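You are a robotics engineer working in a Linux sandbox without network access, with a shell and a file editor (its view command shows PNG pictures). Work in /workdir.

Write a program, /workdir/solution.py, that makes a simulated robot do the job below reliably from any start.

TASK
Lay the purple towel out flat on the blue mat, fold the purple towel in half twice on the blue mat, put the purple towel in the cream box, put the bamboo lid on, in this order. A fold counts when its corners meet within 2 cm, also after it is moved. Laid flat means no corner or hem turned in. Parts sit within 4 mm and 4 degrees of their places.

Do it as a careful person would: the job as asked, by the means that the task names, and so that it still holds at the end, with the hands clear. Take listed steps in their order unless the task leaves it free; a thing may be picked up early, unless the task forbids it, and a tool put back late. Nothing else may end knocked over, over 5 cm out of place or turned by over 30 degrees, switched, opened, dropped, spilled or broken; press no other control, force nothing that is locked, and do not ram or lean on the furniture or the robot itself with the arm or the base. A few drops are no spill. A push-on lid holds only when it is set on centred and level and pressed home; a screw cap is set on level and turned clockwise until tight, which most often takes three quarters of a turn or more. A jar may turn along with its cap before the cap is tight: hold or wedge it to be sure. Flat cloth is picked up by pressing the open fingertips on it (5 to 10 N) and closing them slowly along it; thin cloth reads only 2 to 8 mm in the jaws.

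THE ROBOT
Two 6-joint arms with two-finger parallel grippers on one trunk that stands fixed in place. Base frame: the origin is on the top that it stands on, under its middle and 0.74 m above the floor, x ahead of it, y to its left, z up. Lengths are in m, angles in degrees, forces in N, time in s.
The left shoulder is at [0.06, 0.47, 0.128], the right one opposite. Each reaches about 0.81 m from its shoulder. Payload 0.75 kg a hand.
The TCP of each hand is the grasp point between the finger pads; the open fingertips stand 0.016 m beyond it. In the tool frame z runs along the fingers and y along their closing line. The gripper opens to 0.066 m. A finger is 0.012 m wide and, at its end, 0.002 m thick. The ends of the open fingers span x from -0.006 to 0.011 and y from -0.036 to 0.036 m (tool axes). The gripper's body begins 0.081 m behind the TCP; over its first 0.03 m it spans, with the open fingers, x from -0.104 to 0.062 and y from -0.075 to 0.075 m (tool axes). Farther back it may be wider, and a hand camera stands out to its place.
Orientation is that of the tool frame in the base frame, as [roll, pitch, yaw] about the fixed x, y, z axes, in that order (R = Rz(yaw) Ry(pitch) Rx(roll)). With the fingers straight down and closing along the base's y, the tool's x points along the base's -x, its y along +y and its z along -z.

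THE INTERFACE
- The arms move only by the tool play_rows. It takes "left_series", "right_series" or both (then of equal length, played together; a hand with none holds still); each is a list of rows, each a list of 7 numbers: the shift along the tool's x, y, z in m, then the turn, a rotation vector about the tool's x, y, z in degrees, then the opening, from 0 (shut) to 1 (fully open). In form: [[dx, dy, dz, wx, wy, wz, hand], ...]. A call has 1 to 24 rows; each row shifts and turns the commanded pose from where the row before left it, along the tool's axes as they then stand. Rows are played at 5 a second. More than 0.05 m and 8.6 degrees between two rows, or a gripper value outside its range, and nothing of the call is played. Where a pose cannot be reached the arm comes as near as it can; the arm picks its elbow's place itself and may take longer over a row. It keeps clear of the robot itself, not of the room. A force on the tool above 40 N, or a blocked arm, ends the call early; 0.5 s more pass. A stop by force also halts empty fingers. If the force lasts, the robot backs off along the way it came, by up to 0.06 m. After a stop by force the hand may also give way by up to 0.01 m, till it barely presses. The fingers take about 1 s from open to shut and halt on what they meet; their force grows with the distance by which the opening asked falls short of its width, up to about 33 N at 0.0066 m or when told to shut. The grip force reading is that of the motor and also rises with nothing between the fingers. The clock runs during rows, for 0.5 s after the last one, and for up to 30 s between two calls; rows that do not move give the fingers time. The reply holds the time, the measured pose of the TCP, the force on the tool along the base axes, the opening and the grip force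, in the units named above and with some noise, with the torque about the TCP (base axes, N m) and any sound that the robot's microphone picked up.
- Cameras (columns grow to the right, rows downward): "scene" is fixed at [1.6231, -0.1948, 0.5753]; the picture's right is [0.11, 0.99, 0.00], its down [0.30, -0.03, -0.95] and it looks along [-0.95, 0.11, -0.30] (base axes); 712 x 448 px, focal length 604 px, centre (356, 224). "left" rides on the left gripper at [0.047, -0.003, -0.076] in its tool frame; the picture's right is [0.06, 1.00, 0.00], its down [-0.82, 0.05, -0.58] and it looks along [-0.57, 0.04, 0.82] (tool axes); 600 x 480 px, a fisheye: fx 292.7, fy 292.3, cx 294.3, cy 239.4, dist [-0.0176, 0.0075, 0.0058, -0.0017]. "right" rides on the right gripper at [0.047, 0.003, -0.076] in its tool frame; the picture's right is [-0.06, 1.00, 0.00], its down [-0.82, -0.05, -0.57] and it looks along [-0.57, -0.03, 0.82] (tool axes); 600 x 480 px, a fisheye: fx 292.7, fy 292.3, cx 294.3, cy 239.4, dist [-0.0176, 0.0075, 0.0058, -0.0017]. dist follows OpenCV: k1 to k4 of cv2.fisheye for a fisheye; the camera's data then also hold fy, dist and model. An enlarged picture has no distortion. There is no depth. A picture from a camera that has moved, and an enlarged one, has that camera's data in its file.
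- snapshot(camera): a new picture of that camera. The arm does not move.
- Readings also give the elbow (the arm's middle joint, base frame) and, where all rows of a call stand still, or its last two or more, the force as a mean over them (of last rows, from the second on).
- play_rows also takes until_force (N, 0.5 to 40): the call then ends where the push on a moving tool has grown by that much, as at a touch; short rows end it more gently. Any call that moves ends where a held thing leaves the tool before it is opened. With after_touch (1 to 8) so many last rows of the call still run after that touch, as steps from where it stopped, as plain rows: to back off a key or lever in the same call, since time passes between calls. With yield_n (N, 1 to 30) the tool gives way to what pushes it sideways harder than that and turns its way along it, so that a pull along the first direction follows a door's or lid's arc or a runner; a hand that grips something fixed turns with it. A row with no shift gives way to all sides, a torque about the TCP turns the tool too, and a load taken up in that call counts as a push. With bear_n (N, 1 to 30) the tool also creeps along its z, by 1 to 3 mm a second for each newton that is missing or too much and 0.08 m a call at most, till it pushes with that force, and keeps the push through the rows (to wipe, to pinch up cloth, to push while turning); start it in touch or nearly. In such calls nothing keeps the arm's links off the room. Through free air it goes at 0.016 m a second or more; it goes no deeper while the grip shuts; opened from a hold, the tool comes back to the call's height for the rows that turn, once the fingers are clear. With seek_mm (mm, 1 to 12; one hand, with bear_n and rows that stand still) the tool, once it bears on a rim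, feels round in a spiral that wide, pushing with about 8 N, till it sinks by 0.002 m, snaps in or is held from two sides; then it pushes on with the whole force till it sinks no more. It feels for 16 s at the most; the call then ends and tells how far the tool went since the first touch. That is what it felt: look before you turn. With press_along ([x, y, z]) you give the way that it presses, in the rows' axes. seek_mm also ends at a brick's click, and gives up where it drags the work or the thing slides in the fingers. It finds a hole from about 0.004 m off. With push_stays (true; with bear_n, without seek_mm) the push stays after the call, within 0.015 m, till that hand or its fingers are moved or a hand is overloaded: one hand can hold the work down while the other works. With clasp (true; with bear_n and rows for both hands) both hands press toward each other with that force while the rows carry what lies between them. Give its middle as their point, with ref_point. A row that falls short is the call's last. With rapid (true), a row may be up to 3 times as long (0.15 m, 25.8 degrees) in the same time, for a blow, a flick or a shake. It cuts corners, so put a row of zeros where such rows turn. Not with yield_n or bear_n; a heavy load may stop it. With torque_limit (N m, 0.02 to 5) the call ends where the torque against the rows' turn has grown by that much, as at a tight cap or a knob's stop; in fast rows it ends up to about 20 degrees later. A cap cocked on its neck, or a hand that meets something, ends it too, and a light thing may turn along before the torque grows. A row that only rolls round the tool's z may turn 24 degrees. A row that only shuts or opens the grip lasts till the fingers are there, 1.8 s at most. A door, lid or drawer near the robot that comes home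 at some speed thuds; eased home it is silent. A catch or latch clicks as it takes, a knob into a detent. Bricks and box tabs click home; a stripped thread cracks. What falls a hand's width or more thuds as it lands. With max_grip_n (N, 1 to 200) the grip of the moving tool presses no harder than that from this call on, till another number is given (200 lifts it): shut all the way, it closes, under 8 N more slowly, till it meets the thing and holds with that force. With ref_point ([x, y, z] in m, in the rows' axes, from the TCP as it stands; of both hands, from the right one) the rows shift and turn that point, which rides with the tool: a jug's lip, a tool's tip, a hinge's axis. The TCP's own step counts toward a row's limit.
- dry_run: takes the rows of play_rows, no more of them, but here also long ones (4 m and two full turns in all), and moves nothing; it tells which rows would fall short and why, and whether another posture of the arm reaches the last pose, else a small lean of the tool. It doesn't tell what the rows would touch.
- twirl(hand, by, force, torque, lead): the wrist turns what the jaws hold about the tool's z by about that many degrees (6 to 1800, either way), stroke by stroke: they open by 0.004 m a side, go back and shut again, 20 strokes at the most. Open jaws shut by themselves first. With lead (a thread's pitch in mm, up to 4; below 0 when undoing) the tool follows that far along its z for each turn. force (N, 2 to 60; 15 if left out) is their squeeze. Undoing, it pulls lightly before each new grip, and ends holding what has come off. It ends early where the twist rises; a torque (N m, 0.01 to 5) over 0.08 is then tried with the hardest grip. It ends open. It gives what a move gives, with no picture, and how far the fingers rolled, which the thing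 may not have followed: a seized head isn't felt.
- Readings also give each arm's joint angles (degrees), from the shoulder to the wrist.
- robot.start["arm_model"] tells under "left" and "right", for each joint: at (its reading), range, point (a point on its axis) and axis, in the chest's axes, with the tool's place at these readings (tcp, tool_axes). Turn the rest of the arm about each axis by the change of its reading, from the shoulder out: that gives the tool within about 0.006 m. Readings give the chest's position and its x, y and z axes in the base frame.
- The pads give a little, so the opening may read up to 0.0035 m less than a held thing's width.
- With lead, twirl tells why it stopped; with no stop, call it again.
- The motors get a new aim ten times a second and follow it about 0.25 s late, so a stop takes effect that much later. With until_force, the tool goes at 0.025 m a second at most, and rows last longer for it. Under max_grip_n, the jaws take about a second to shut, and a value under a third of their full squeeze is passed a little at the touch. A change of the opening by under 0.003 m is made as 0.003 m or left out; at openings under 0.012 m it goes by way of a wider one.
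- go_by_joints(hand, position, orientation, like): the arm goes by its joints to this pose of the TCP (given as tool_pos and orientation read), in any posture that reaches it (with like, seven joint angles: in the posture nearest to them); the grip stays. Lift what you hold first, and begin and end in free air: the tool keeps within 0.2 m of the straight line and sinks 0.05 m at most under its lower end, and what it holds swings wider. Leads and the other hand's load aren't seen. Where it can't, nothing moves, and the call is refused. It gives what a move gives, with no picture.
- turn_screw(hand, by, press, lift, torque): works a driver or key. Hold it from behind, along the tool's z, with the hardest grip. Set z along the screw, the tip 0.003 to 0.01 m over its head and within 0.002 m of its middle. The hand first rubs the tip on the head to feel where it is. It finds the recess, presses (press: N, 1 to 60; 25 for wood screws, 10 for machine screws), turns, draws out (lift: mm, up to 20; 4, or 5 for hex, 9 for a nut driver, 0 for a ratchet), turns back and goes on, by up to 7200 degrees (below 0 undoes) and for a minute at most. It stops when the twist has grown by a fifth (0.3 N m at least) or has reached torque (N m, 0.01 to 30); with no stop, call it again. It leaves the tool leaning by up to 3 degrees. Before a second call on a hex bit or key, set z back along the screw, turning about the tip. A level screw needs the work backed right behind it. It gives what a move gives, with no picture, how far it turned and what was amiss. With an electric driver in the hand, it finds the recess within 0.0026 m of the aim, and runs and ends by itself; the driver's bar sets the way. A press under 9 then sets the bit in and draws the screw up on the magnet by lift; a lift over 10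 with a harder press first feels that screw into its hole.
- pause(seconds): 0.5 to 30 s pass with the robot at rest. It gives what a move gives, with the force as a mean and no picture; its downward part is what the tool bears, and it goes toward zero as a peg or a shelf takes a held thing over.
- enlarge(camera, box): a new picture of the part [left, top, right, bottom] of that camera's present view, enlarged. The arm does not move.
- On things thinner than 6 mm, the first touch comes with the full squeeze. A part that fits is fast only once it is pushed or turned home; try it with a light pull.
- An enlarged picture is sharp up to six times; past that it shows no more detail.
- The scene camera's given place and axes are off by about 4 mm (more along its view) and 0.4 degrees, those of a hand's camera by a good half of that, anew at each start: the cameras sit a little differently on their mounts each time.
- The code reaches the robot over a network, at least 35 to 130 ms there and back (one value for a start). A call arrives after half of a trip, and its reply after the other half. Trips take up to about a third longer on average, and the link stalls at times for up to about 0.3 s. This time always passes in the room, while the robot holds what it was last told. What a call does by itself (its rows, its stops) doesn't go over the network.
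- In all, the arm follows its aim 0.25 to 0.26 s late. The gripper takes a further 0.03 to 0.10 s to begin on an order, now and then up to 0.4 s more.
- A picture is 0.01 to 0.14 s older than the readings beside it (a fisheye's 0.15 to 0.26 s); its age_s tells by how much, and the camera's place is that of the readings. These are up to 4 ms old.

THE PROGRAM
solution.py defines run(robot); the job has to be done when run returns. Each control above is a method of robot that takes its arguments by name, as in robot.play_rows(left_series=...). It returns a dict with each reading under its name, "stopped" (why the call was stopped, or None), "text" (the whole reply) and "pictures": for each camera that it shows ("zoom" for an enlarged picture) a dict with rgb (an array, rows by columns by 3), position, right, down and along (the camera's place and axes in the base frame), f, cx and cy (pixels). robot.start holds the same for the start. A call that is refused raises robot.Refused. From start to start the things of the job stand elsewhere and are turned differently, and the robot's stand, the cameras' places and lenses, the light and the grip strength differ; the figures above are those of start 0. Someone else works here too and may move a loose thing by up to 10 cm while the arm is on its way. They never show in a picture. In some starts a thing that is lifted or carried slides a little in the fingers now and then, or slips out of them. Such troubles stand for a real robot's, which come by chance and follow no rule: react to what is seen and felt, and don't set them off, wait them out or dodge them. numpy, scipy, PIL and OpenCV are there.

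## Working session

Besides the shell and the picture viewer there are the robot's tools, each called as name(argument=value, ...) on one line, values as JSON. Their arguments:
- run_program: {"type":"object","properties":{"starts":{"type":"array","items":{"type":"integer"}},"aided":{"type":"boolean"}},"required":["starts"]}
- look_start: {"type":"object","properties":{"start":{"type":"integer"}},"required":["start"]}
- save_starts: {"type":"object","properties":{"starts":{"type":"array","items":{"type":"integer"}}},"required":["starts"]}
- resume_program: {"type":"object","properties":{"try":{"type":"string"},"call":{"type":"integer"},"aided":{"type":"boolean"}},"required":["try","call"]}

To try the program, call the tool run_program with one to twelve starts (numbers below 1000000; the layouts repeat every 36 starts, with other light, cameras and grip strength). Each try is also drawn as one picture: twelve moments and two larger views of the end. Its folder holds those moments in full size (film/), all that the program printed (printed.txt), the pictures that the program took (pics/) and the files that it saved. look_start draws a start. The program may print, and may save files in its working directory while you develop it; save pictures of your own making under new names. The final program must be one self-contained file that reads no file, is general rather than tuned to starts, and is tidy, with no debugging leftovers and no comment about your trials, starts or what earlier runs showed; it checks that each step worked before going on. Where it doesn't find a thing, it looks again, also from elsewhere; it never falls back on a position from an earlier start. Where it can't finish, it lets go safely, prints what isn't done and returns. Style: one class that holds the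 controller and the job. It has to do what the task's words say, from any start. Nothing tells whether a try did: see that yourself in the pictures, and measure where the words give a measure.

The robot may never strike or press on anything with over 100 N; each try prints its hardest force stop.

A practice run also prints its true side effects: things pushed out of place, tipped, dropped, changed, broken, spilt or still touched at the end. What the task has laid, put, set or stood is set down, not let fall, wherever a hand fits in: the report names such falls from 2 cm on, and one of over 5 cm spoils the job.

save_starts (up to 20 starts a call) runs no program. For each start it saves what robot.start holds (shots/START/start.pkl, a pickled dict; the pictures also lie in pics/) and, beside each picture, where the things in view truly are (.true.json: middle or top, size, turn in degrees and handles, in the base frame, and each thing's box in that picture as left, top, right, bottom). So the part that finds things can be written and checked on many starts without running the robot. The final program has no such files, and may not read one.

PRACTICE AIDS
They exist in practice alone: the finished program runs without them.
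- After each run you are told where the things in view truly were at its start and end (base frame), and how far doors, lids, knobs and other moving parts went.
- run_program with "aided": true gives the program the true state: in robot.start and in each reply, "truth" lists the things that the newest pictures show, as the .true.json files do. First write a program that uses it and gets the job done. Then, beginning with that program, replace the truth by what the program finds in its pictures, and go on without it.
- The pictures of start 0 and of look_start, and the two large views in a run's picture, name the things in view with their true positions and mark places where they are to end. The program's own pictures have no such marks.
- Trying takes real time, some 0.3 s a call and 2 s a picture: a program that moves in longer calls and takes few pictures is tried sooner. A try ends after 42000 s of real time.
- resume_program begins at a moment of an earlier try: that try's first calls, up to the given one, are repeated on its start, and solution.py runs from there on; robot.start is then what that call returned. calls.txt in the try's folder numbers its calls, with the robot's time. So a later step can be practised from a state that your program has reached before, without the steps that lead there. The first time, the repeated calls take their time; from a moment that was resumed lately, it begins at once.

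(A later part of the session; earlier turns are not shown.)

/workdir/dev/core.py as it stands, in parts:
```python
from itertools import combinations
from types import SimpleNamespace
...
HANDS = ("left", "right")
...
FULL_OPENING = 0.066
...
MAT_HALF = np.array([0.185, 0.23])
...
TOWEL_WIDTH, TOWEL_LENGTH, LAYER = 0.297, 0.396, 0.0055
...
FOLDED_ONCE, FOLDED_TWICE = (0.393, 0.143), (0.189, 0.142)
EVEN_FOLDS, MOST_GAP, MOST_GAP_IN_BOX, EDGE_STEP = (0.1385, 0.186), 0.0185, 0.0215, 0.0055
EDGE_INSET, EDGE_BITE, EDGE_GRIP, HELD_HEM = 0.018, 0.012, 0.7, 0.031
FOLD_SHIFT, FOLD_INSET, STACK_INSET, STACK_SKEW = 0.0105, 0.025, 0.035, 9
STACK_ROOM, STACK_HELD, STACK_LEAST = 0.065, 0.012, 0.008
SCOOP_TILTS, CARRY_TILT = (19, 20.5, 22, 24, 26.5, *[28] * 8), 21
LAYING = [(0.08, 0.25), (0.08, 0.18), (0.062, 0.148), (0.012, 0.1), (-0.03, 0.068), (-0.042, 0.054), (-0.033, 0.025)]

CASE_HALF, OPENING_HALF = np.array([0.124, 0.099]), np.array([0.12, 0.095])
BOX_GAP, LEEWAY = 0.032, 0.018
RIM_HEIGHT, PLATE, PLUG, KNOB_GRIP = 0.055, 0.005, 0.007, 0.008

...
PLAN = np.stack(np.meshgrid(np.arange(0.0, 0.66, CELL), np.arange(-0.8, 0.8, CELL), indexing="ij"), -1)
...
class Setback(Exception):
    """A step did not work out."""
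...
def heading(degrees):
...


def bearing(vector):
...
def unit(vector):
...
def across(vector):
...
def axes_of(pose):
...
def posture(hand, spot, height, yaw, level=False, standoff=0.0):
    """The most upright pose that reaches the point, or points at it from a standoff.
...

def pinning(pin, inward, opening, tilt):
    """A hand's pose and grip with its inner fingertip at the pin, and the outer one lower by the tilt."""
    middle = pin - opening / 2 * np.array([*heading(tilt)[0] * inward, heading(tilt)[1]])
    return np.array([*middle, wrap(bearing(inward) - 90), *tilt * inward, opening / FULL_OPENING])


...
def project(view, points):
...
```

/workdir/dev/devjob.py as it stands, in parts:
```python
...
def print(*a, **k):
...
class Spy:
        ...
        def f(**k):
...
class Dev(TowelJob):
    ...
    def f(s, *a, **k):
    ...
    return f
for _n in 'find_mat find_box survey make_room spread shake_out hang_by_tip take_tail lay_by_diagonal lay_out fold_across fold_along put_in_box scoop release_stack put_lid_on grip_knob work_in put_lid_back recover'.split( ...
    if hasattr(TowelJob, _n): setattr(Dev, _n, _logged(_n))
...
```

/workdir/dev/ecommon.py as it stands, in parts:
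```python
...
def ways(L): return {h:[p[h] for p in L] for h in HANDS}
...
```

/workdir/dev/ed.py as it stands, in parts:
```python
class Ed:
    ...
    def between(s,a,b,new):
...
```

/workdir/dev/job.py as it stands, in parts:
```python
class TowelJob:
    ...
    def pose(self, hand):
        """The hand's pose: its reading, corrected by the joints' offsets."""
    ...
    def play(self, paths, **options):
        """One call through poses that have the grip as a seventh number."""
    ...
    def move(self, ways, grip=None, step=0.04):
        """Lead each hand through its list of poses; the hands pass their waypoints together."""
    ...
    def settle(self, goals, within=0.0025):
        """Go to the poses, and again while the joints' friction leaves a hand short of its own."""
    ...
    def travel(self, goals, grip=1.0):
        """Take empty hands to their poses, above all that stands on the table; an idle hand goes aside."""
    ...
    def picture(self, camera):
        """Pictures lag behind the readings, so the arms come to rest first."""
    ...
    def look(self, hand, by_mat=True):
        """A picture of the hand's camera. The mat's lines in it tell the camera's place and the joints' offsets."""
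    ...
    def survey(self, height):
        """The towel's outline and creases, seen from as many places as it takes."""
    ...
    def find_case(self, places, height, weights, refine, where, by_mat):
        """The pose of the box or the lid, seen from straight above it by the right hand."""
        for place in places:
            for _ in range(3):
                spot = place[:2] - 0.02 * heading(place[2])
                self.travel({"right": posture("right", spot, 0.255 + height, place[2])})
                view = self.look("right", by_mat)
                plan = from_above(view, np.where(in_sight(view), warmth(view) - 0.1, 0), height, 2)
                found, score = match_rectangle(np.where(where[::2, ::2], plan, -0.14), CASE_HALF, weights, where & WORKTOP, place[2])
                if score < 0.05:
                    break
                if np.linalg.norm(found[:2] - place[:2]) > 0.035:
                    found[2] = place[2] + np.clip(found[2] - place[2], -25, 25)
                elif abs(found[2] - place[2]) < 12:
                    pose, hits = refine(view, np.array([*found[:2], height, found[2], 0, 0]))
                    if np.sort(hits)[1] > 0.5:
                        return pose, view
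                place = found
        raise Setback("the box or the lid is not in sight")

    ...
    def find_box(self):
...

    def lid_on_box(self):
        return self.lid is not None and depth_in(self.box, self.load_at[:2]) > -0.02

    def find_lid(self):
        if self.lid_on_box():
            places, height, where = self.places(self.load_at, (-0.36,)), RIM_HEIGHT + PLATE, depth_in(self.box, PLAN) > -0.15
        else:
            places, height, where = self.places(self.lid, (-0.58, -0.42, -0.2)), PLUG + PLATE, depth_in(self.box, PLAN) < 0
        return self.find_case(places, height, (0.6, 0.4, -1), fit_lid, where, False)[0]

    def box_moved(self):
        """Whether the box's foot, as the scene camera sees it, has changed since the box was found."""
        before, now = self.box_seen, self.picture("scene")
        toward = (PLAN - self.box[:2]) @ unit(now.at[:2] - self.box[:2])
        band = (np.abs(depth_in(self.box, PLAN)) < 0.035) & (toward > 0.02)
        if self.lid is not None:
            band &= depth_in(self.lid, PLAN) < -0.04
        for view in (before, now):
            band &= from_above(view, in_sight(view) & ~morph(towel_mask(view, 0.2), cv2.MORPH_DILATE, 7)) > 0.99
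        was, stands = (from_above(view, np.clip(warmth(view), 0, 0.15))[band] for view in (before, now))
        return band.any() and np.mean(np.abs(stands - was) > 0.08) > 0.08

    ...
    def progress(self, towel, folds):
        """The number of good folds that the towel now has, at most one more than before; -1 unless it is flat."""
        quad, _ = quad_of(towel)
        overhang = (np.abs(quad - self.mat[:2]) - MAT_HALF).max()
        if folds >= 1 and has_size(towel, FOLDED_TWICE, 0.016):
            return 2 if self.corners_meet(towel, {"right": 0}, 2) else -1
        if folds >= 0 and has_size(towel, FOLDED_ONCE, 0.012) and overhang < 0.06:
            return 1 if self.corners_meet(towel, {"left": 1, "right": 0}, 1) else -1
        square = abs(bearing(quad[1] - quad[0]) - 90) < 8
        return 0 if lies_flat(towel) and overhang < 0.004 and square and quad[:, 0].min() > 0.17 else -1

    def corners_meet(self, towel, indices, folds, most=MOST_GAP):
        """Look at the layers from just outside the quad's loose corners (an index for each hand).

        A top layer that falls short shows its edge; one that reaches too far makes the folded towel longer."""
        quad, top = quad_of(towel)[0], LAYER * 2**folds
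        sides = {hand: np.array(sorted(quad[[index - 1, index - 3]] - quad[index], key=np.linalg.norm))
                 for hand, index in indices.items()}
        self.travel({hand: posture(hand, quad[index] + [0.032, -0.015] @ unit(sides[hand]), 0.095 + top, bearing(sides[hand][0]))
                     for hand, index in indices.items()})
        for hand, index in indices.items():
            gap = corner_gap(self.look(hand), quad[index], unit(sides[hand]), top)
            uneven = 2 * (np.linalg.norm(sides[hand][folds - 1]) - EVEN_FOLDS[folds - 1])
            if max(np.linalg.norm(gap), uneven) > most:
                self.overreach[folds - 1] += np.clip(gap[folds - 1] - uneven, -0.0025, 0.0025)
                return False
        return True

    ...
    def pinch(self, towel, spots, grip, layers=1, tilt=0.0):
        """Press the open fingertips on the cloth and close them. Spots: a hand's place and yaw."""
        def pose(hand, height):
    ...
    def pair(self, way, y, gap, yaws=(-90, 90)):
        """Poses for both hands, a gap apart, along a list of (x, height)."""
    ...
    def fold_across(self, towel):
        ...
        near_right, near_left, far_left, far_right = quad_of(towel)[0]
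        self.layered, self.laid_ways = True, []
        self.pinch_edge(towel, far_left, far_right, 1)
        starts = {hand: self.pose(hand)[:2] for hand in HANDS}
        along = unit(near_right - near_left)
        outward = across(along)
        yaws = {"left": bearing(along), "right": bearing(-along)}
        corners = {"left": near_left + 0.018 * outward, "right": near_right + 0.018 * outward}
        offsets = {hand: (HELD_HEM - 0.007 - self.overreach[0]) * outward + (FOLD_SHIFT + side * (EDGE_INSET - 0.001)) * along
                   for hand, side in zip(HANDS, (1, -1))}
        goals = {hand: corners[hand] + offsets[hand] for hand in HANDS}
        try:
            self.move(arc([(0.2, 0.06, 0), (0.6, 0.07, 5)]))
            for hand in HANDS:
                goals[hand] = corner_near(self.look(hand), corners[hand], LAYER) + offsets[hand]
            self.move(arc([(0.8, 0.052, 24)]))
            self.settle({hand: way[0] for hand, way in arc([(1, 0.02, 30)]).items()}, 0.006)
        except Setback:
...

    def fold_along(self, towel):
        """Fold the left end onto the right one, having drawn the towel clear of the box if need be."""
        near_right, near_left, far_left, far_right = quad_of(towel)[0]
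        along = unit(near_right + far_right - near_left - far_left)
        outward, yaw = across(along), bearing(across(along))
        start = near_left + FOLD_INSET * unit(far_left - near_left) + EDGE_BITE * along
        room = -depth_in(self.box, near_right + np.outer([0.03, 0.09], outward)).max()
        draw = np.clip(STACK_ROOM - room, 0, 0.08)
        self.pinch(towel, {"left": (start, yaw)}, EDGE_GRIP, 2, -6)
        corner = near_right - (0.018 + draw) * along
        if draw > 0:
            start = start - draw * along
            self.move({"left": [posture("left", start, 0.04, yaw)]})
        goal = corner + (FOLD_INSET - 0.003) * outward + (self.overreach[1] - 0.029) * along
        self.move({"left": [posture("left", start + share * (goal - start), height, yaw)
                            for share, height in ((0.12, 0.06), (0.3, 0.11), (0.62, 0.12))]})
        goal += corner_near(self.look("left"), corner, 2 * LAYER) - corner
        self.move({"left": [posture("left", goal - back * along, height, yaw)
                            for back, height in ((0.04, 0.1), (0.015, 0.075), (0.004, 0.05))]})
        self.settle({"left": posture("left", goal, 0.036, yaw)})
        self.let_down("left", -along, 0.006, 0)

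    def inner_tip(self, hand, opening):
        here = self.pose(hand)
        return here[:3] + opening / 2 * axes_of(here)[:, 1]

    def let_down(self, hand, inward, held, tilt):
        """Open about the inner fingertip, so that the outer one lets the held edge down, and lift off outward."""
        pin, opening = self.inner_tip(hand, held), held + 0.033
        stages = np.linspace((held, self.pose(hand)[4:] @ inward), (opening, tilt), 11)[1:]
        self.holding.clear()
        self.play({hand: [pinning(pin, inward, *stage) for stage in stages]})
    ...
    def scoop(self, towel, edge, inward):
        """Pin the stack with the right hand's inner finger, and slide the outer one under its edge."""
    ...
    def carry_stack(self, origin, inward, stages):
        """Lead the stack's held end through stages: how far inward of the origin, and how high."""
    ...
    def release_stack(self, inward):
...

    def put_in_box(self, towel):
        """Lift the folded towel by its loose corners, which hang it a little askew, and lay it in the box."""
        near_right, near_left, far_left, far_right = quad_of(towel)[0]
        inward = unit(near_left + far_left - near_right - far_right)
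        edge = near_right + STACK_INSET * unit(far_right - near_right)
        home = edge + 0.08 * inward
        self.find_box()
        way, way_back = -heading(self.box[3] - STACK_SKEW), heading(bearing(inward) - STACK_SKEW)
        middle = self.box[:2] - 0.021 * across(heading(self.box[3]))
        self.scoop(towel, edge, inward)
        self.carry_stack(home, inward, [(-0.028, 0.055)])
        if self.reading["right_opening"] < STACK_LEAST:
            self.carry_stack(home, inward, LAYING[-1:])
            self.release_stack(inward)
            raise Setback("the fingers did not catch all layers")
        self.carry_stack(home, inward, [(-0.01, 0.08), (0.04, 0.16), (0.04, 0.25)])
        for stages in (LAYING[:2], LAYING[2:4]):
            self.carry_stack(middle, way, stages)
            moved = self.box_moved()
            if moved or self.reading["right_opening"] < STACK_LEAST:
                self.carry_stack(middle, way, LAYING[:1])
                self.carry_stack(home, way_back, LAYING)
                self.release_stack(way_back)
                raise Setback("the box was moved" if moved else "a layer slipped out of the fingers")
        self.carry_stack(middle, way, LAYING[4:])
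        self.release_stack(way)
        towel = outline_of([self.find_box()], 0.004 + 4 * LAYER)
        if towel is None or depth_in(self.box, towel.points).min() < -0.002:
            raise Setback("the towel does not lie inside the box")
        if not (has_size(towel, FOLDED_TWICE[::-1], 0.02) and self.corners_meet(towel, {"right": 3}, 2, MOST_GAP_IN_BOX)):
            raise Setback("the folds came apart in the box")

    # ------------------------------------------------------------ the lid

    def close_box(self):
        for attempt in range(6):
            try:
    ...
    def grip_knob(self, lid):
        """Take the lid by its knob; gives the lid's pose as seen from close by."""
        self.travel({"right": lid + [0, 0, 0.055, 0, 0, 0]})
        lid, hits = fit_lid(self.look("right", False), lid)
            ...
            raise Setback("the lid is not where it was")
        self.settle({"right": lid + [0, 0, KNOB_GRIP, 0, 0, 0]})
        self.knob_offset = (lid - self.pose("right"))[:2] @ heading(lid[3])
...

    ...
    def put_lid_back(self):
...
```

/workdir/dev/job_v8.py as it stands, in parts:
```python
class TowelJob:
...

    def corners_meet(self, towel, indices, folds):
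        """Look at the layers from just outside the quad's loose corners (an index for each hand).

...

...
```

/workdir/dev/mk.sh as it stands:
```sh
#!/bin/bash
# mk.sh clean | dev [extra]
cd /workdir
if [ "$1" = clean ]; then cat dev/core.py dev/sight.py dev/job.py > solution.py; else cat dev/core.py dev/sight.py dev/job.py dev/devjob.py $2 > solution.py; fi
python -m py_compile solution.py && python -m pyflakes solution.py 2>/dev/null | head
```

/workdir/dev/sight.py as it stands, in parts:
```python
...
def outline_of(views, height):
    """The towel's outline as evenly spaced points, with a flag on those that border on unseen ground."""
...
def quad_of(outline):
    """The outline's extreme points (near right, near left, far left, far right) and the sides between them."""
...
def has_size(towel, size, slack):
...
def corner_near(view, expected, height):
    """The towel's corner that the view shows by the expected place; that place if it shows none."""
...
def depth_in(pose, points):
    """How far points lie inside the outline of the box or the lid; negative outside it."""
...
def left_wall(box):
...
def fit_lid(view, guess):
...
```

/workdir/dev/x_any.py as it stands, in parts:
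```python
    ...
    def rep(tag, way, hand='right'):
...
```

```bash
cd /workdir/dev; cp core.py core_v10.py; cp sight.py sight_v10.py; cp job.py job_v10.py; cat ed.py; cat > /tmp/e.py <<'E'
exec(open('ed.py').read())
c=Ed('core.py')
c.rep("FOLD_SHIFT, FOLD_INSET, STACK_INSET, STACK_SKEW = 0.0105, 0.025, 0.035, 9\n","FOLD_SHIFT, FOLD_INSET = 0.0115, 0.05\n")
c.rep("STACK_ROOM, STACK_HELD, STACK_LEAST = 0.065, 0.012, 0.008","STACK_ROOM, STACK_HELD, STACK_LEAST = 0.075, 0.012, 0.007")
c.between("LAYING = [","\n\nCASE_HALF","LAYING = [(0.105, 0.26), (0.105, 0.2), (0.06, 0.16), (0.015, 0.12), (-0.03, 0.065), (-0.042, 0.028)]")
c.rep("EVEN_FOLDS, MOST_GAP, MOST_GAP_IN_BOX, EDGE_STEP = (0.1385, 0.186), 0.0185, 0.0215, 0.0055","EVEN_FOLDS, MOST_GAP, EDGE_STEP = (0.1385, 0.186), 0.0185, 0.0055")
j=Ed('job.py')
j.between("    def lid_on_box(self):","    def box_moved(self):",'''    def find_lid(self):
        """The lid's pose: on the table or, once it has been carried, also on the box or leaning on its wall."""
        depth = depth_in(self.box, PLAN)
        rests = [(self.places(self.lid, (-0.58, -0.42, -0.2)), PLUG + PLATE, 0, depth < 0)]
        if self.lid is not None:
            rests.insert(int(depth_in(self.box, self.load_at[:2]) < 0.02), (self.places(self.load_at, ()), RIM_HEIGHT + PLATE, 0, depth > -0.01))
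            rests.append((self.places(self.load_at, ()), 0.04, 18, depth < 0))
        for places, height, tilt, where in rests:
            lean = [0, 0, 0, 0, *tilt * unit(self.box[:2] - (self.box if self.lid is None else self.lid)[:2])]
            with suppress(Setback):
                return self.find_case(places, height, (0.6, 0.4, -1), lambda view, guess: fit_lid(view, guess + lean), where, False)[0]
        raise Setback("the lid is not in sight")

''')
j.rep('''            return 2 if self.corners_meet(towel, {"right": 0}, 2) else -1''','''            return 2 if self.corners_meet(towel, {"left": 2}, 2) else -1''')
j.rep("def corners_meet(self, towel, indices, folds, most=MOST_GAP):","def corners_meet(self, towel, indices, folds):")
j.rep("uneven) > most:","uneven) > MOST_GAP:")
j.rep('''        self.travel({hand: posture(hand, quad[index] + [0.032, -0.015] @ unit(sides[hand]), 0.095 + top, bearing(sides[hand][0]))
                     for hand, index in indices.items()})
''','''        ways = {hand: unit(pair[np.argsort(-unit(pair)[:, 0])]) for hand, pair in sides.items()}
        self.travel({hand: posture(hand, quad[index] + [0.032, -0.015] @ ways[hand], 0.095 + top, bearing(ways[hand][0]))
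                     for hand, index in indices.items()})
''')
j.rep('''        offsets = {hand: (HELD_HEM - 0.007 - self.overreach[0]) * outward + (FOLD_SHIFT + side * (EDGE_INSET - 0.001)) * along
                   for hand, side in zip(HANDS, (1, -1))}''','''        offsets = {hand: (HELD_HEM - beyond - self.overreach[0]) * outward + (FOLD_SHIFT + side * EDGE_INSET) * along
                   for hand, side, beyond in zip(HANDS, (1, -1), (0.004, 0.009))}''')
j.between("    def fold_along(self, towel):","    def inner_tip(",'''    def fold_along(self, towel):
        """Fold the left end onto the right one."""
        near_right, near_left, far_left, far_right = quad_of(towel)[0]
        along = unit(near_right + far_right - near_left - far_left)
        outward, yaw = across(along), bearing(across(along))
        start = near_left + FOLD_INSET * unit(far_left - near_left) + EDGE_BITE * along
        self.pinch(towel, {"left": (start, yaw)}, EDGE_GRIP, 2, -6)
        corner = near_right - 0.018 * along
        offset = FOLD_INSET * outward + (self.overreach[1] - 0.033) * along
        self.move({"left": [posture("left", start + share * (corner + offset - start), height, yaw)
                            for share, height in ((0.12, 0.06), (0.3, 0.11), (0.62, 0.12))]})
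        corner = corner_near(self.look("left"), corner, 2 * LAYER)
        self.move({"left": [posture("left", corner + offset - back * along, height, yaw)
                            for back, height in ((0.04, 0.1), (0.015, 0.075), (0.004, 0.05))]})
        self.settle({"left": posture("left", corner + offset, 0.036, yaw)})
        self.let_down("left", -along, 0.006, 0)
        self.turn_round(corner + (FOLDED_TWICE[1] * outward - FOLDED_TWICE[0] * along) / 2, yaw)

    def turn_round(self, middle, yaw):
        """Slide the folded towel clear of the box under the open fingertips, and turn its closed end toward the right hand."""
        right = max(left_wall(self.box)[:, 1].max() + STACK_ROOM, self.mat[1] - MAT_HALF[1] + 0.03)
        shift = [self.mat[0] - 0.075, right + FOLDED_TWICE[0] / 2] - middle
        self.travel({"left": posture("left", middle, 0.045, -150)})
        self.move({"left": [posture("left", middle, 3 * LAYER, -150)]})
        here = self.pose("left")
        self.play({"left": [[*here + [*share * shift, 0, 0, 0, 0], 1] for share in [0] * 3 + [*np.linspace(0, 1, 9)]]}, bear_n=3)
        here = self.pose("left")
        self.play({"left": [[*here + [0, 0, 0, angle, 0, 0], 1] for angle in np.linspace(0, 182 - yaw, 25)[1:]]}, bear_n=3)
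        self.move({"left": [self.pose("left") + [0, 0, 0.05, 0, 0, 0]]})

''')
j.between("    def put_in_box(self, towel):","    # ------------------------------------------------------------ the lid",'''    def put_in_box(self, towel):
        """Lift the folded towel by its closed end, which keeps the fingers off its corners, and lay it in the box."""
        near_right, near_left, far_left, far_right = quad_of(towel)[0]
        inward = unit(near_left + far_left - near_right - far_right)
        edge = (near_right + far_right) / 2
        home = edge + 0.09 * inward
        self.find_box()
        middle, way = self.box[:2], -heading(self.box[3])
        self.scoop(towel, edge, inward)
        self.carry_stack(home, inward, [(-0.035, 0.055)])
        if self.reading["right_opening"] < STACK_LEAST:
            self.carry_stack(home, inward, LAYING[-1:])
            self.release_stack(inward)
            raise Setback("the fingers did not catch all layers")
        self.carry_stack(home, inward, [(-0.01, 0.11), (0.04, 0.18), (0.04, 0.26)])
        for stages in (LAYING[:1], LAYING[1:4]):
            self.carry_stack(middle, way, stages)
            moved = self.box_moved()
            if moved or self.reading["right_opening"] < STACK_LEAST:
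                self.carry_stack(middle, way, LAYING[:1])
                self.carry_stack(home, inward, LAYING)
                self.release_stack(inward)
                raise Setback("the box was moved" if moved else "a layer slipped out of the fingers")
        self.carry_stack(middle, way, LAYING[4:])
        self.release_stack(way)
        towel = outline_of([self.find_box()], 0.004 + 4 * LAYER)
        if towel is None or depth_in(self.box, towel.points).min() < -0.002:
            raise Setback("the towel does not lie inside the box")
        if not (has_size(towel, FOLDED_TWICE[::-1], 0.02) and self.corners_meet(towel, {"right": 1}, 2)):
            raise Setback("the folds came apart in the box")

''')
j.rep('''                if self.lid_on_box():
                    self.grip_knob(self.find_lid())
                    self.put_lid_back()
''','''                lid = None if self.lid is None else self.find_lid()
                if lid is not None and lid[2] > 0.025:
                    self.grip_knob(lid)
                    self.put_lid_back()
''')
j.rep('''        self.travel({"right": lid + [0, 0, 0.055, 0, 0, 0]})''','''        self.travel({"right": raised(lid, 0.055)})''')
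j.rep('''        self.settle({"right": lid + [0, 0, KNOB_GRIP, 0, 0, 0]})''','''        self.settle({"right": raised(lid, KNOB_GRIP)})''')
j.rep('raise Setback("the box or the lid is not in sight")','raise Setback("the box or the lid is not in sight")')
c.rep("from itertools import combinations","from contextlib import suppress\nfrom itertools import combinations")
c.rep("def pinning(pin,",'''def raised(pose, distance):
    """The pose drawn back along its own fingers."""
    return pose - [*distance * axes_of(pose)[:, 2], 0, 0, 0]


def pinning(pin,''')
E
python /tmp/e.py; sed -i 's/fold_across fold_along put_in_box/fold_across fold_along turn_round put_in_box/' devjob.py
cat > x_funcs.py <<'E'
def order2():
    c = np.array(j.robot.known['purple towel']['own_corners']); o = np.argsort(c[:, 1]); ORD.extend([*o[:2][np.argsort(c[o[:2], 2])], *o[2:][np.argsort(-c[o[2:], 2])]])
def zoom(tag, at, half=80):
    j.reading = j.robot.pause(seconds=0.5); j.just_moved = False
    q = project(j.box_seen, np.array(at)); box = [int(q[0] - half), int(q[1] - 0.75 * half), int(q[0] + half), int(q[1] + 0.75 * half)]
    Z.append((tag, j.robot.enlarge(camera='scene', box=box)['pictures']['zoom']['rgb'])); pickle.dump(Z, open('zoom.pkl', 'wb'))
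def on_mat(laying=LAYING, shots=False):
    towel = j.survey(4 * LAYER); near_right, near_left, far_left, far_right = quad_of(towel)[0]
    inward = unit(near_left + far_left - near_right - far_right); edge = (near_right + far_right) / 2; home = edge + 0.09 * inward
    print('sides', f(quad_of(towel)[1]), 'inward', inward.round(2)); rep('BEFORE', inward)
    j.scoop(towel, edge, inward); rep('scooped', inward)
    j.carry_stack(home, inward, [(-0.035, 0.055), (-0.01, 0.11), (0.04, 0.18), (0.04, 0.26), laying[0]]); rep('hanging', inward)
    if shots: zoom('hanging', [*home + 0.1 * inward, 0.17])
    j.carry_stack(home, inward, laying[1:4]); rep('half', inward)
    if shots: zoom('half', [*home, 0.07])
    j.carry_stack(home, inward, laying[4:]); rep('laid', inward)
    j.release_stack(inward); rep('AFTER', inward)
    if shots: zoom('after', [*home, 0.04])
E
python - <<'E'
import json
code='''j.box_seen=j.picture('scene'); order2(); j.fold_along(args[0]); rep('turned',np.array([0,1.]),'left')
on_mat(shots=True); on_mat()
towel=j.survey(4*LAYER); print(j.progress(towel,1))
try: j.put_in_box(towel)
finally: rep('BOX',-heading(j.box[3]))
'''
json.dump([['059_start40/states/104_fold_along',code]],open('plan.json','w'))
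E
echo 0 > k.txt; ./mk.sh dev dev/x_any.py; ls ../runs/059_start40/states | grep fold
```

```text
class Ed:
    def __init__(s,p): s.p='/workdir/dev/'+p; s.s=open(s.p).read()
    def rep(s,a,b):
        assert a in s.s, a
        s.s=s.s.replace(a,b); s.w()
    def between(s,a,b,new):
        i=s.s.index(a); j=s.s.index(b,i); s.s=s.s[:i]+new+s.s[j:]; s.w()
    def w(s): open(s.p,'w').write(s.s)
104_fold_along.pkl
76_fold_across.pkl
```

resume_program(try="059_start40", call=104, aided=true)

```text
start 40: the program ran to its end; ended at 288 s after 100 calls; force stops 0; side effects: none; picture: runs/078_start40/film.png
truly, at the start (base frame, m): purple towel middle [0.405, 0.376, 0.025], its own corners [[0.391, 0.3, 0.003], [0.507, 0.388, 0.012], [0.3, 0.451, 0.003], [0.422, 0.284, 0.046]], 21% lying open; blue mat top [0.385, 0.055, 0.0], turned 90.0 degrees; cream box top [0.357, -0.284, 0.005], turned 78.0 degrees; cream box middle [0.357, -0.284, 0.028], turned 78.0 degrees; bamboo lid middle [0.386, -0.536, 0.017], turned 90.0 degrees; mirror pan middle [0.319, 0.25, -0.172], turned 90.0 degrees; lamp cover board middle [0.245, 0.25, -0.187], turned 90.0 degrees; tube lamp body middle [0.245, -0.055, -0.144], turned 90.0 degrees
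truly, at the end (base frame, m): purple towel middle [0.354, -0.295, 0.019], its own corners [[0.285, -0.201, 0.008], [0.272, -0.212, 0.01], [0.295, -0.196, 0.019], [0.257, -0.241, 0.014]], 26% lying open; blue mat top [0.385, 0.055, 0.0], turned 90.0 degrees; cream box top [0.357, -0.284, 0.005], turned 78.0 degrees; cream box middle [0.357, -0.284, 0.028], turned 78.0 degrees; bamboo lid middle [0.386, -0.536, 0.017], turned 90.0 degrees
VARIANT ['059_start40/states/104_fold_along', "j.box_seen=j.picture('scene'); order2(); j.fold_along(args[0]); rep('turned',np.array([0,1.]),'left')\non_mat(shots=True); on_mat()\ntowel=j.survey(4*LAYER); print(j.progress(towel,1))\ntry: j.put_in_box(towel)\nfinally: rep('BOX',-heading(j.box[3]))\n"]
turned o66.0 tip [313 14 43] bottom [396 81 4] rel [[10 0 5] [10 1 11] [6 11 19]] top 0.03 spread 13
sides [177 143 189 144] inward [0.11 0.99]
BEFORE o66.0 tip [248 -136 323] bottom [396 81 4] rel [[10 1 5] [10 2 11] [5 12 19]] top 0.03 spread 13
scooped o11.7 tip [316 -36 8] bottom [398 89 4] rel [[10 1 5] [10 2 11] [4 11 19]] top 0.039 spread 12
hanging o11.1 tip [324 113 251] bottom [320 105 60] rel [[5 -58 32] [19 -62 42] [24 -64 64]] top 0.274 spread 68
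half o10.9 tip [316 24 122] bottom [335 51 5] rel [[44 -57 -1] [57 -42 -2] [48 -50 9]] top 0.151 spread 72
laid o10.9 tip [309 -37 29] bottom [335 49 3] rel [[51 -55 0] [61 -38 3] [50 -47 11]] top 0.059 spread 74
AFTER o52.5 tip [305 -75 72] bottom [335 48 3] rel [[51 -55 0] [61 -38 3] [50 -47 11]] top 0.035 spread 74
sides [179 138 178 137] inward [0.08 1.  ]
BEFORE o65.5 tip [236 -124 322] bottom [335 48 3] rel [[49 -56 0] [59 -40 3] [48 -48 11]] top 0.035 spread 74
scooped o11.1 tip [317 -25 12] bottom [337 51 3] rel [[50 -56 0] [60 -40 3] [49 -48 11]] top 0.044 spread 75
hanging o10.7 tip [321 126 245] bottom [337 128 62] rel [[-22 -18 27] [0 -35 38] [-3 -48 63]] top 0.271 spread 49
half o10.7 tip [310 36 125] bottom [376 80 8] rel [[-18 -10 -2] [7 3 -5] [3 -13 11]] top 0.158 spread 28
laid o10.7 tip [308 -30 27] bottom [377 82 3] rel [[-2 -14 5] [19 5 2] [7 -6 16]] top 0.061 spread 28
AFTER o52.2 tip [309 -68 71] bottom [377 83 3] rel [[-3 -14 5] [18 4 2] [7 -6 16]] top 0.039 spread 28
-1
BOX o66.0 tip [345 -277 312] bottom [257 -241 14] rel [[-19 -45 -6] [-8 -32 -4] [-28 -52 5]] top 0.043 spread 59
Traceback (most recent call last):
  File "<string>", line 4, in <module>
  File "solution.py", line 1478, in f
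    try: return getattr(TowelJob, name)(s, *a, **k)
                ~~~~~~~~~~~~~~~~~~~~~~~^^^^^^^^^^^^
  File "solution.py", line 1307, in put_in_box
    raise Setback("the folds came apart in the box")
<run_path>.Setback: the folds came apart in the box
```

```bash
cd /workdir; cat dev/t_z.py; python dev/t_z.py 78
```

```text
exec(open('/workdir/dev/tools.py').read())
sheet([label(cv2.resize(im,(480,360),interpolation=cv2.INTER_AREA),f'{n} {t}') for n in sys.argv[1:] for t,im in pickle.load(open(runs(n)[0]+'/zoom.pkl','rb'))],4)
```

View /workdir/view/a.png

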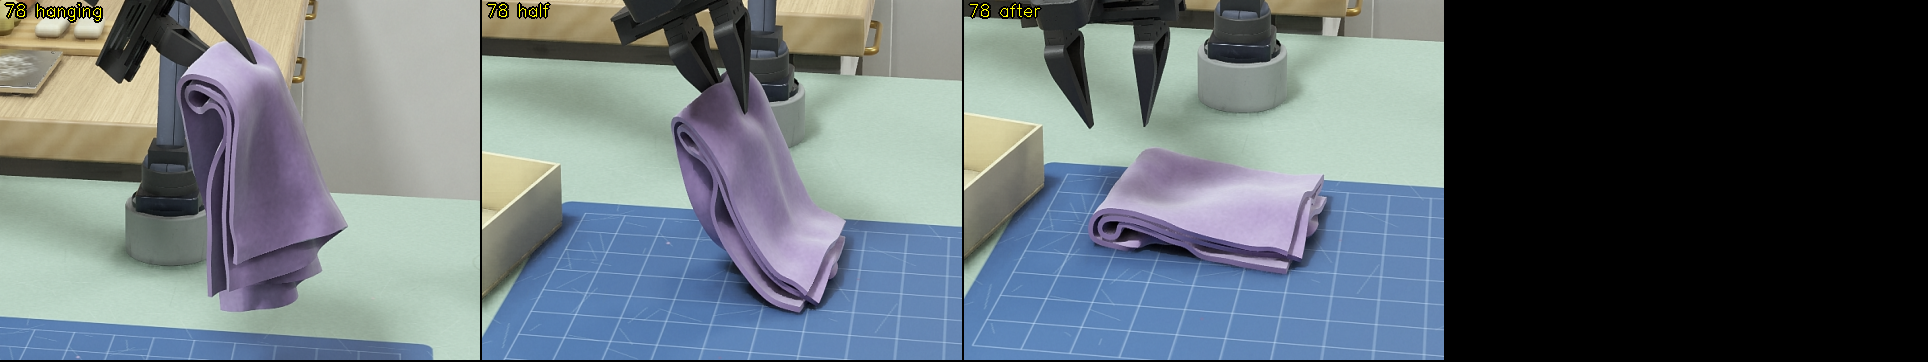

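```bash
cd /workdir/dev; cp job.py job_closed.py; cat > /tmp/e.py <<'E'
exec(open('ed.py').read())
c=Ed('core.py')
c.rep("FOLD_SHIFT, FOLD_INSET = 0.0115, 0.05\n","FOLD_SHIFT, FOLD_INSET, STACK_INSET, STACK_SKEW = 0.0115, 0.05, 0.035, 9\n")
c.rep("STACK_ROOM, STACK_HELD, STACK_LEAST = 0.075, 0.012, 0.007","STACK_ROOM, STACK_HELD, STACK_LEAST = 0.07, 0.012, 0.008")
c.between("LAYING = [","\n\nCASE_HALF","LAYING = [(0.08, 0.25), (0.08, 0.18), (0.062, 0.148), (0.012, 0.1), (-0.027, 0.068), (-0.038, 0.052), (-0.035, 0.024)]")
j=Ed('job.py'); old=open('job_v10.py').read()
j.rep('''self.corners_meet(towel, {"left": 2}, 2)''','''self.corners_meet(towel, {"right": 0}, 2)''')
j.rep('''        ways = {hand: unit(pair[np.argsort(-unit(pair)[:, 0])]) for hand, pair in sides.items()}
        self.travel({hand: posture(hand, quad[index] + [0.032, -0.015] @ ways[hand], 0.095 + top, bearing(ways[hand][0]))
                     for hand, index in indices.items()})
''','''        self.travel({hand: posture(hand, quad[index] + [0.032, -0.015] @ unit(sides[hand]), 0.095 + top, bearing(sides[hand][0]))
                     for hand, index in indices.items()})
''')
j.between("        self.turn_round(corner +","    def inner_tip(",'''        self.slide_clear(corner + (FOLDED_TWICE[1] * outward - FOLDED_TWICE[0] * along) / 2, yaw)

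    def slide_clear(self, middle, yaw):
        """Slide the folded towel under the open fingertips, so that the right hand has room beside the box."""
        right = max(left_wall(self.box)[:, 1].max() + STACK_ROOM, self.mat[1] - MAT_HALF[1] + 0.03)
        shift = np.maximum([self.mat[0] - 0.09, right + FOLDED_TWICE[0] / 2] - middle, 0)
        if np.linalg.norm(shift) > 0.008:
            self.move({"left": [posture("left", middle, height, yaw) for height in (0.06, 3 * LAYER)]}, grip=1.0)
            here = self.pose("left")
            self.play({"left": [[*here + [*share * shift, 0, 0, 0, 0], 1] for share in [0] * 3 + [*np.linspace(0, 1, 9)]]}, bear_n=3)
            self.move({"left": [self.pose("left") + [0, 0, 0.05, 0, 0, 0]]})

''')
a=old.index("    def put_in_box(self, towel):"); b=old.index("    # ------------------------------------------------------------ the lid")
j.between("    def put_in_box(self, towel):","    # ------------------------------------------------------------ the lid",old[a:b].replace(", 2, MOST_GAP_IN_BOX)",", 2)"))
E
python /tmp/e.py; sed -i 's/turn_round/slide_clear/' devjob.py
cat > x_funcs.py <<'E'
def order2():
    c = np.array(j.robot.known['purple towel']['own_corners']); o = np.argsort(c[:, 1]); ORD.extend([*o[:2][np.argsort(c[o[:2], 2])], *o[2:][np.argsort(-c[o[2:], 2])]])
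def zoom(tag, at, half=60):
    j.reading = j.robot.pause(seconds=0.5); j.just_moved = False
    q = project(j.box_seen, np.array(at)); box = [int(q[0] - half), int(q[1] - 0.75 * half), int(q[0] + half), int(q[1] + 0.75 * half)]
    Z.append((tag, j.robot.enlarge(camera='scene', box=box)['pictures']['zoom']['rgb'])); pickle.dump(Z, open('zoom.pkl', 'wb'))
def fold():
    j.box_seen = j.picture('scene'); order2(); j.fold_along(args[0]); rep('MAT', np.array([0, 1.]), 'left')
def carry(inset=STACK_INSET, shots=False, laying=LAYING, boxed=True):
    towel = j.survey(4 * LAYER); near_right, near_left, far_left, far_right = quad_of(towel)[0]
    inward = unit(near_left + far_left - near_right - far_right); edge = near_right + inset * unit(far_right - near_right); home = edge + 0.08 * inward
    way, middle = -heading(j.box[3] - STACK_SKEW), j.box[:2] - 0.021 * across(heading(j.box[3]))
    if not boxed: way, middle = heading(bearing(inward) - STACK_SKEW), home
    j.scoop(towel, edge, inward); rep('scooped', inward)
    if shots: zoom('scooped', [*edge + 0.05 * inward, 0.03])
    j.carry_stack(home, inward, [(-0.028, 0.055), (-0.01, 0.08), (0.04, 0.16), (0.04, 0.25)]); rep('hanging', inward)
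    if shots: zoom('hanging', [*home + 0.04 * inward, 0.19], 80)
    j.carry_stack(middle, way, laying); rep('laid', way)
    if shots and not boxed: zoom('laid', [*edge + 0.06 * inward, 0.03])
    return way
def jaws(way, start, end, tilts, drift, n=10, **k):
    pin = j.inner_tip('right', start); j.holding.clear()
    j.play({'right': [pinning(pin - drift * s * way, way, start + s * (end - start), tilts[0] + s * (tilts[1] - tilts[0])) for s in np.linspace(0, 1, n + 1)[1:]]}, **k)
    rep('opened', way); print('   pin moved', f((j.inner_tip('right', end) - pin)[:2] @ way), 'z', f(j.inner_tip('right', end)[2])); return pin
def lift(way, tag='UP', o=FULL_OPENING):
    pin = j.inner_tip('right', o)
    j.move({'right': [pinning(pin + [0, 0, rise], way, o, 2) for rise in (0.004, 0.06)]}); rep(tag, way)
def smooth(way, pin, ahead=0.04, force=3, drift=0.008, floor=0.005):
    at = np.array([*pin[:2] + ahead * way, 0])
    j.move({'right': [pinning(at + [0, 0, h], way, 0.012, 0) for h in (0.07, floor + 4 * LAYER)]}, grip=0.012 / FULL_OPENING)
    j.play({'right': [[*j.pose('right'), 0.012 / FULL_OPENING]] * 3}, bear_n=force); rep('pressed', way)
    jaws(way, 0.012, FULL_OPENING, (0, 0), drift, bear_n=force); lift(way, 'SMOOTH')
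E
python - <<'E'
import json
code='''fold(); way=carry(shots=True,boxed=False); pin=jaws(way,STACK_HELD,FULL_OPENING,(21,7),0.006); at=[*pin[:2],0.03]; zoom('open',at); lift(way); zoom('up',at)
smooth(way,pin,floor=0); zoom('smooth',at); smooth(way,pin,ahead=0.025,floor=0); zoom('smooth2',at)
'''
json.dump([['059_start40/states/104_fold_along',code]],open('plan.json','w'))
E
echo 0 > k.txt; ./mk.sh dev dev/x_any.py
```

```text
(no output)
```

resume_program(try="059_start40", call=104, aided=true)

```text
start 40: the program ran to its end; ended at 197 s after 43 calls; force stops 0; side effects: tw towel is still touched; picture: runs/079_start40/film.png
truly, at the start (base frame, m): purple towel middle [0.405, 0.376, 0.025], its own corners [[0.391, 0.3, 0.003], [0.507, 0.388, 0.012], [0.3, 0.451, 0.003], [0.422, 0.284, 0.046]], 21% lying open; blue mat top [0.385, 0.055, 0.0], turned 90.0 degrees; cream box top [0.357, -0.284, 0.005], turned 78.0 degrees; cream box middle [0.357, -0.284, 0.028], turned 78.0 degrees; bamboo lid middle [0.386, -0.536, 0.017], turned 90.0 degrees; mirror pan middle [0.319, 0.25, -0.172], turned 90.0 degrees; lamp cover board middle [0.245, 0.25, -0.187], turned 90.0 degrees; tube lamp body middle [0.245, -0.055, -0.144], turned 90.0 degrees
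truly, at the end (base frame, m): purple towel middle [0.269, -0.001, 0.022], its own corners [[0.203, -0.052, 0.052], [0.205, -0.052, 0.06], [0.209, -0.036, 0.083], [0.208, -0.056, 0.039]], 20% lying open; blue mat top [0.385, 0.055, 0.0], turned 90.0 degrees; cream box top [0.357, -0.284, 0.005], turned 78.0 degrees; cream box middle [0.357, -0.284, 0.028], turned 78.0 degrees; bamboo lid middle [0.386, -0.536, 0.017], turned 90.0 degrees; tube lamp body middle [0.245, -0.055, -0.144], turned 90.0 degrees; plug-in lamp tube middle [0.292, -0.3, -0.177], turned 90.0 degrees; lamp cover board middle [0.245, 0.25, -0.187], turned 90.0 degrees; mirror pan middle [0.319, 0.25, -0.172], turned 90.0 degrees; dust extractor housing middle [0.242, -0.055, -0.318], turned 90.0 degrees; plug-in lamp tube middle [0.292, -0.355, -0.177], turned 90.0 degrees; lamp tube board middle [0.245, -0.36, -0.183], turned 90.0 degrees; plug-in lamp tube middle [0.292, -0.41, -0.177], turned 90.0 degrees; battery cell middle [0.36, 0.157, -0.324], turned 90.0 degrees
VARIANT ['059_start40/states/104_fold_along', "fold(); way=carry(shots=True,boxed=False); pin=jaws(way,STACK_HELD,FULL_OPENING,(21,7),0.006); at=[*pin[:2],0.03]; zoom('open',at); lift(way); zoom('up',at)\nsmooth(way,pin,floor=0); zoom('smooth',at); smooth(way,pin,ahead=0.025,floor=0); zoom('smooth2',at)\n"]
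MAT o66.0 tip [296 -1 44] bottom [208 -80 4] rel [[-9 0 6] [-12 -4 10] [-2 -11 18]] top 0.029 spread 13
scooped o12.8 tip [264 -31 10] bottom [227 -58 4] rel [[0 4 11] [-1 3 22] [14 3 45]] top 0.05 spread 15
hanging o11.2 tip [263 46 224] bottom [223 21 216] rel [[-1 1 11] [-2 0 20] [10 2 45]] top 0.262 spread 12
laid o11.1 tip [247 -33 43] bottom [207 -57 40] rel [[4 6 13] [4 3 21] [21 3 44]] top 0.084 spread 21
Traceback (most recent call last):
  File "solution.py", line 1522, in experiment
    exec(plan[1], space)
    ~~~~^^^^^^^^^^^^^^^^
  File "<string>", line 1, in <module>
  File "<string>", line 23, in jaws
ValueError: operands could not be broadcast together with shapes (3,) (2,)
```

```bash
cd /workdir; python dev/t_z.py 79
```

```text
(no output)
```

View /workdir/view/a.png

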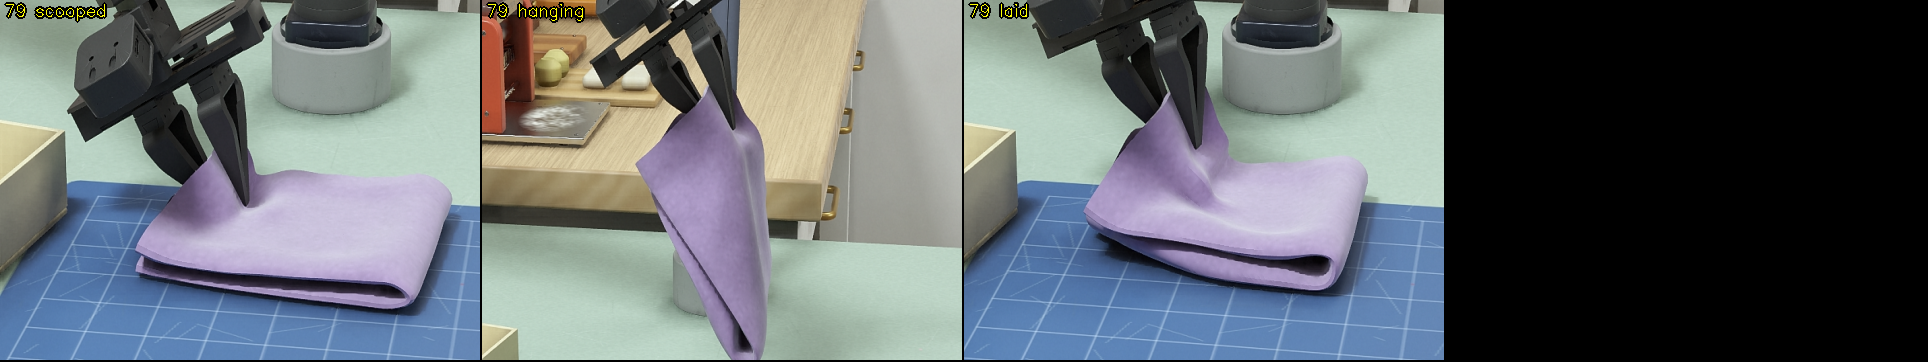

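```bash
cd /workdir; grep -E "^    #[0-9]+ t|^STEP" runs/079_start40/log.txt | cut -c1-150
```

```text
STEP fold_along at #1 t139.7 v1
    #2 t142.4 w7 n10 |l [0.294, 0.2629, 0.0803] [-174.3, -1.1, 175.8] F[-0.3, -1.1, 2.5] o0.0461 g0.1 |r [0.2765, -0.3671, 0.2497] [-176.7, -2.4, -158
    #5 t144.7 w3 n1 |l [0.2974, 0.2665, 0.0392] [-174.0, -1.2, 176.3] F[0.2, -0.9, 3.2] o0.0461 g0.0 
    #6 t145.5 w3 n1 |l [0.2985, 0.2681, 0.0237] [-173.8, -1.4, 176.2] F[0.6, -1.5, 3.4] o0.0461 g0.0 
    #7 t148.1 w40 n7 |l [0.2998, 0.2638, 0.0204] [-172.9, -0.9, 176.3] F[0.6, -2.6, 9.6] o0.0066 g21.8 
    #8 t149.1 w16 n2 |l [0.2931, 0.2719, 0.0534] [-175.3, -3.1, 175.4] F[-0.5, 0.0, -5.0] o0.0049 g21.2 
    #9 t151.1 w22 n7 |l [0.2864, 0.0538, 0.1486] [180.0, -0.7, 176.1] F[-4.3, 8.5, -2.3] o0.0049 g21.4 
    #12 t154.3 w16 n5 |l [0.2793, -0.0641, 0.0749] [-176.5, 1.0, 176.0] F[1.3, 0.4, 3.1] o0.0049 g21.2 
    #13 t155.1 w9 n1 |l [0.2721, -0.0678, 0.0506] [-177.4, 0.5, 175.6] F[-2.2, 5.7, 0.0] o0.0049 g20.6 
    #14 t157.7 w25 n10 |l [0.2697, -0.0832, 0.0444] [-175.4, 0.7, 175.6] F[-4.6, 12.8, -1.0] o0.0388 g0.1 
    #15 t159.2 w12 n4 |l [0.2685, -0.0964, 0.09] [-170.0, 4.1, 175.9] F[3.7, -8.1, -3.0] o0.0462 g0.0 
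STEP slide_clear at #15 t159.2 v3
    #16 t160.8 w4 n5 |l [0.2972, -0.0162, 0.0491] [-178.9, -0.7, 175.9] F[0.1, -1.4, 3.8] o0.066 g0.1 
    #17 t163.8 w30 n12 |l [0.2943, -0.0051, 0.0293] [-178.3, -0.3, 175.3] F[3.3, -10.9, 6.5] o0.0655 g0.0 
    #18 t164.8 w12 n2 |l [0.2933, 0.0018, 0.0603] [179.6, -1.6, 175.4] F[0.1, -1.3, -4.3] o0.066 g0.0 
STEP survey at #18 t164.8 v3
    #21 t168.8 w7 n10 |l [0.2203, 0.135, 0.3362] [179.6, -1.2, 179.6] F[-1.2, 0.1, -4.9] o0.066 g0.1 
    #22 t171.2 w6 n9 |r [0.2192, -0.1354, 0.3386] [-177.2, 1.5, -178.8] F[-3.5, -8.7, -8.1] o0.066 g0.0 
STEP scoop at #25 t172.2 v6
    #26 t175.6 w7 n10 |l [0.2899, 0.4142, 0.2687] [-179.2, -1.3, 179.8] F[3.1, -1.8, 1.8] o0.066 g0.1 
    #27 t178.2 w7 n10 |r [0.2494, -0.0747, 0.0763] [164.7, 1.1, -179.5] F[4.2, 8.8, -1.6] o0.066 g0.0 
    #30 t180.7 w3 n2 |r [0.2524, -0.0761, 0.045] [162.7, 2.0, -179.3] F[0.0, 2.6, 3.4] o0.066 g0.1 
    #31 t181.4 w9 n1 |r [0.2508, -0.079, 0.034] [164.1, 1.1, -179.1] F[-3.5, -4.0, 0.9] o0.066 g0.1 
    #32 t182.3 w8 n1 |r [0.2507, -0.079, 0.034] [164.2, 1.0, -179.1] F[-3.6, -3.8, 0.9] o0.066 g0.1 
    #33 t183.2 w8 n1 |r [0.2528, -0.0754, 0.025] [163.8, 1.1, -179.6] F[-2.1, -3.0, 1.8] o0.066 g0.1 
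    #34 t184.6 w9 n4 |r [0.2533, -0.0754, 0.022] [163.8, 1.1, -179.7] F[-7.0, -11.6, 14.1] o0.066 g0.0 
    #35 t187.8 w42 n13 |r [0.257, -0.0449, 0.0186] [153.6, 1.8, -179.3] F[-1.6, -7.4, 7.5] o0.0128 g21.2 
    #38 t191.4 w42 n9 |r [0.261, 0.0311, 0.2303] [149.6, 6.0, 178.3] F[-0.4, 0.4, -5.2] o0.0112 g18.5 
    #41 t195.8 w56 n13 |r [0.243, -0.0464, 0.0532] [159.5, 2.6, 171.7] F[-0.7, 1.8, 3.8] o0.0111 g17.5 
```

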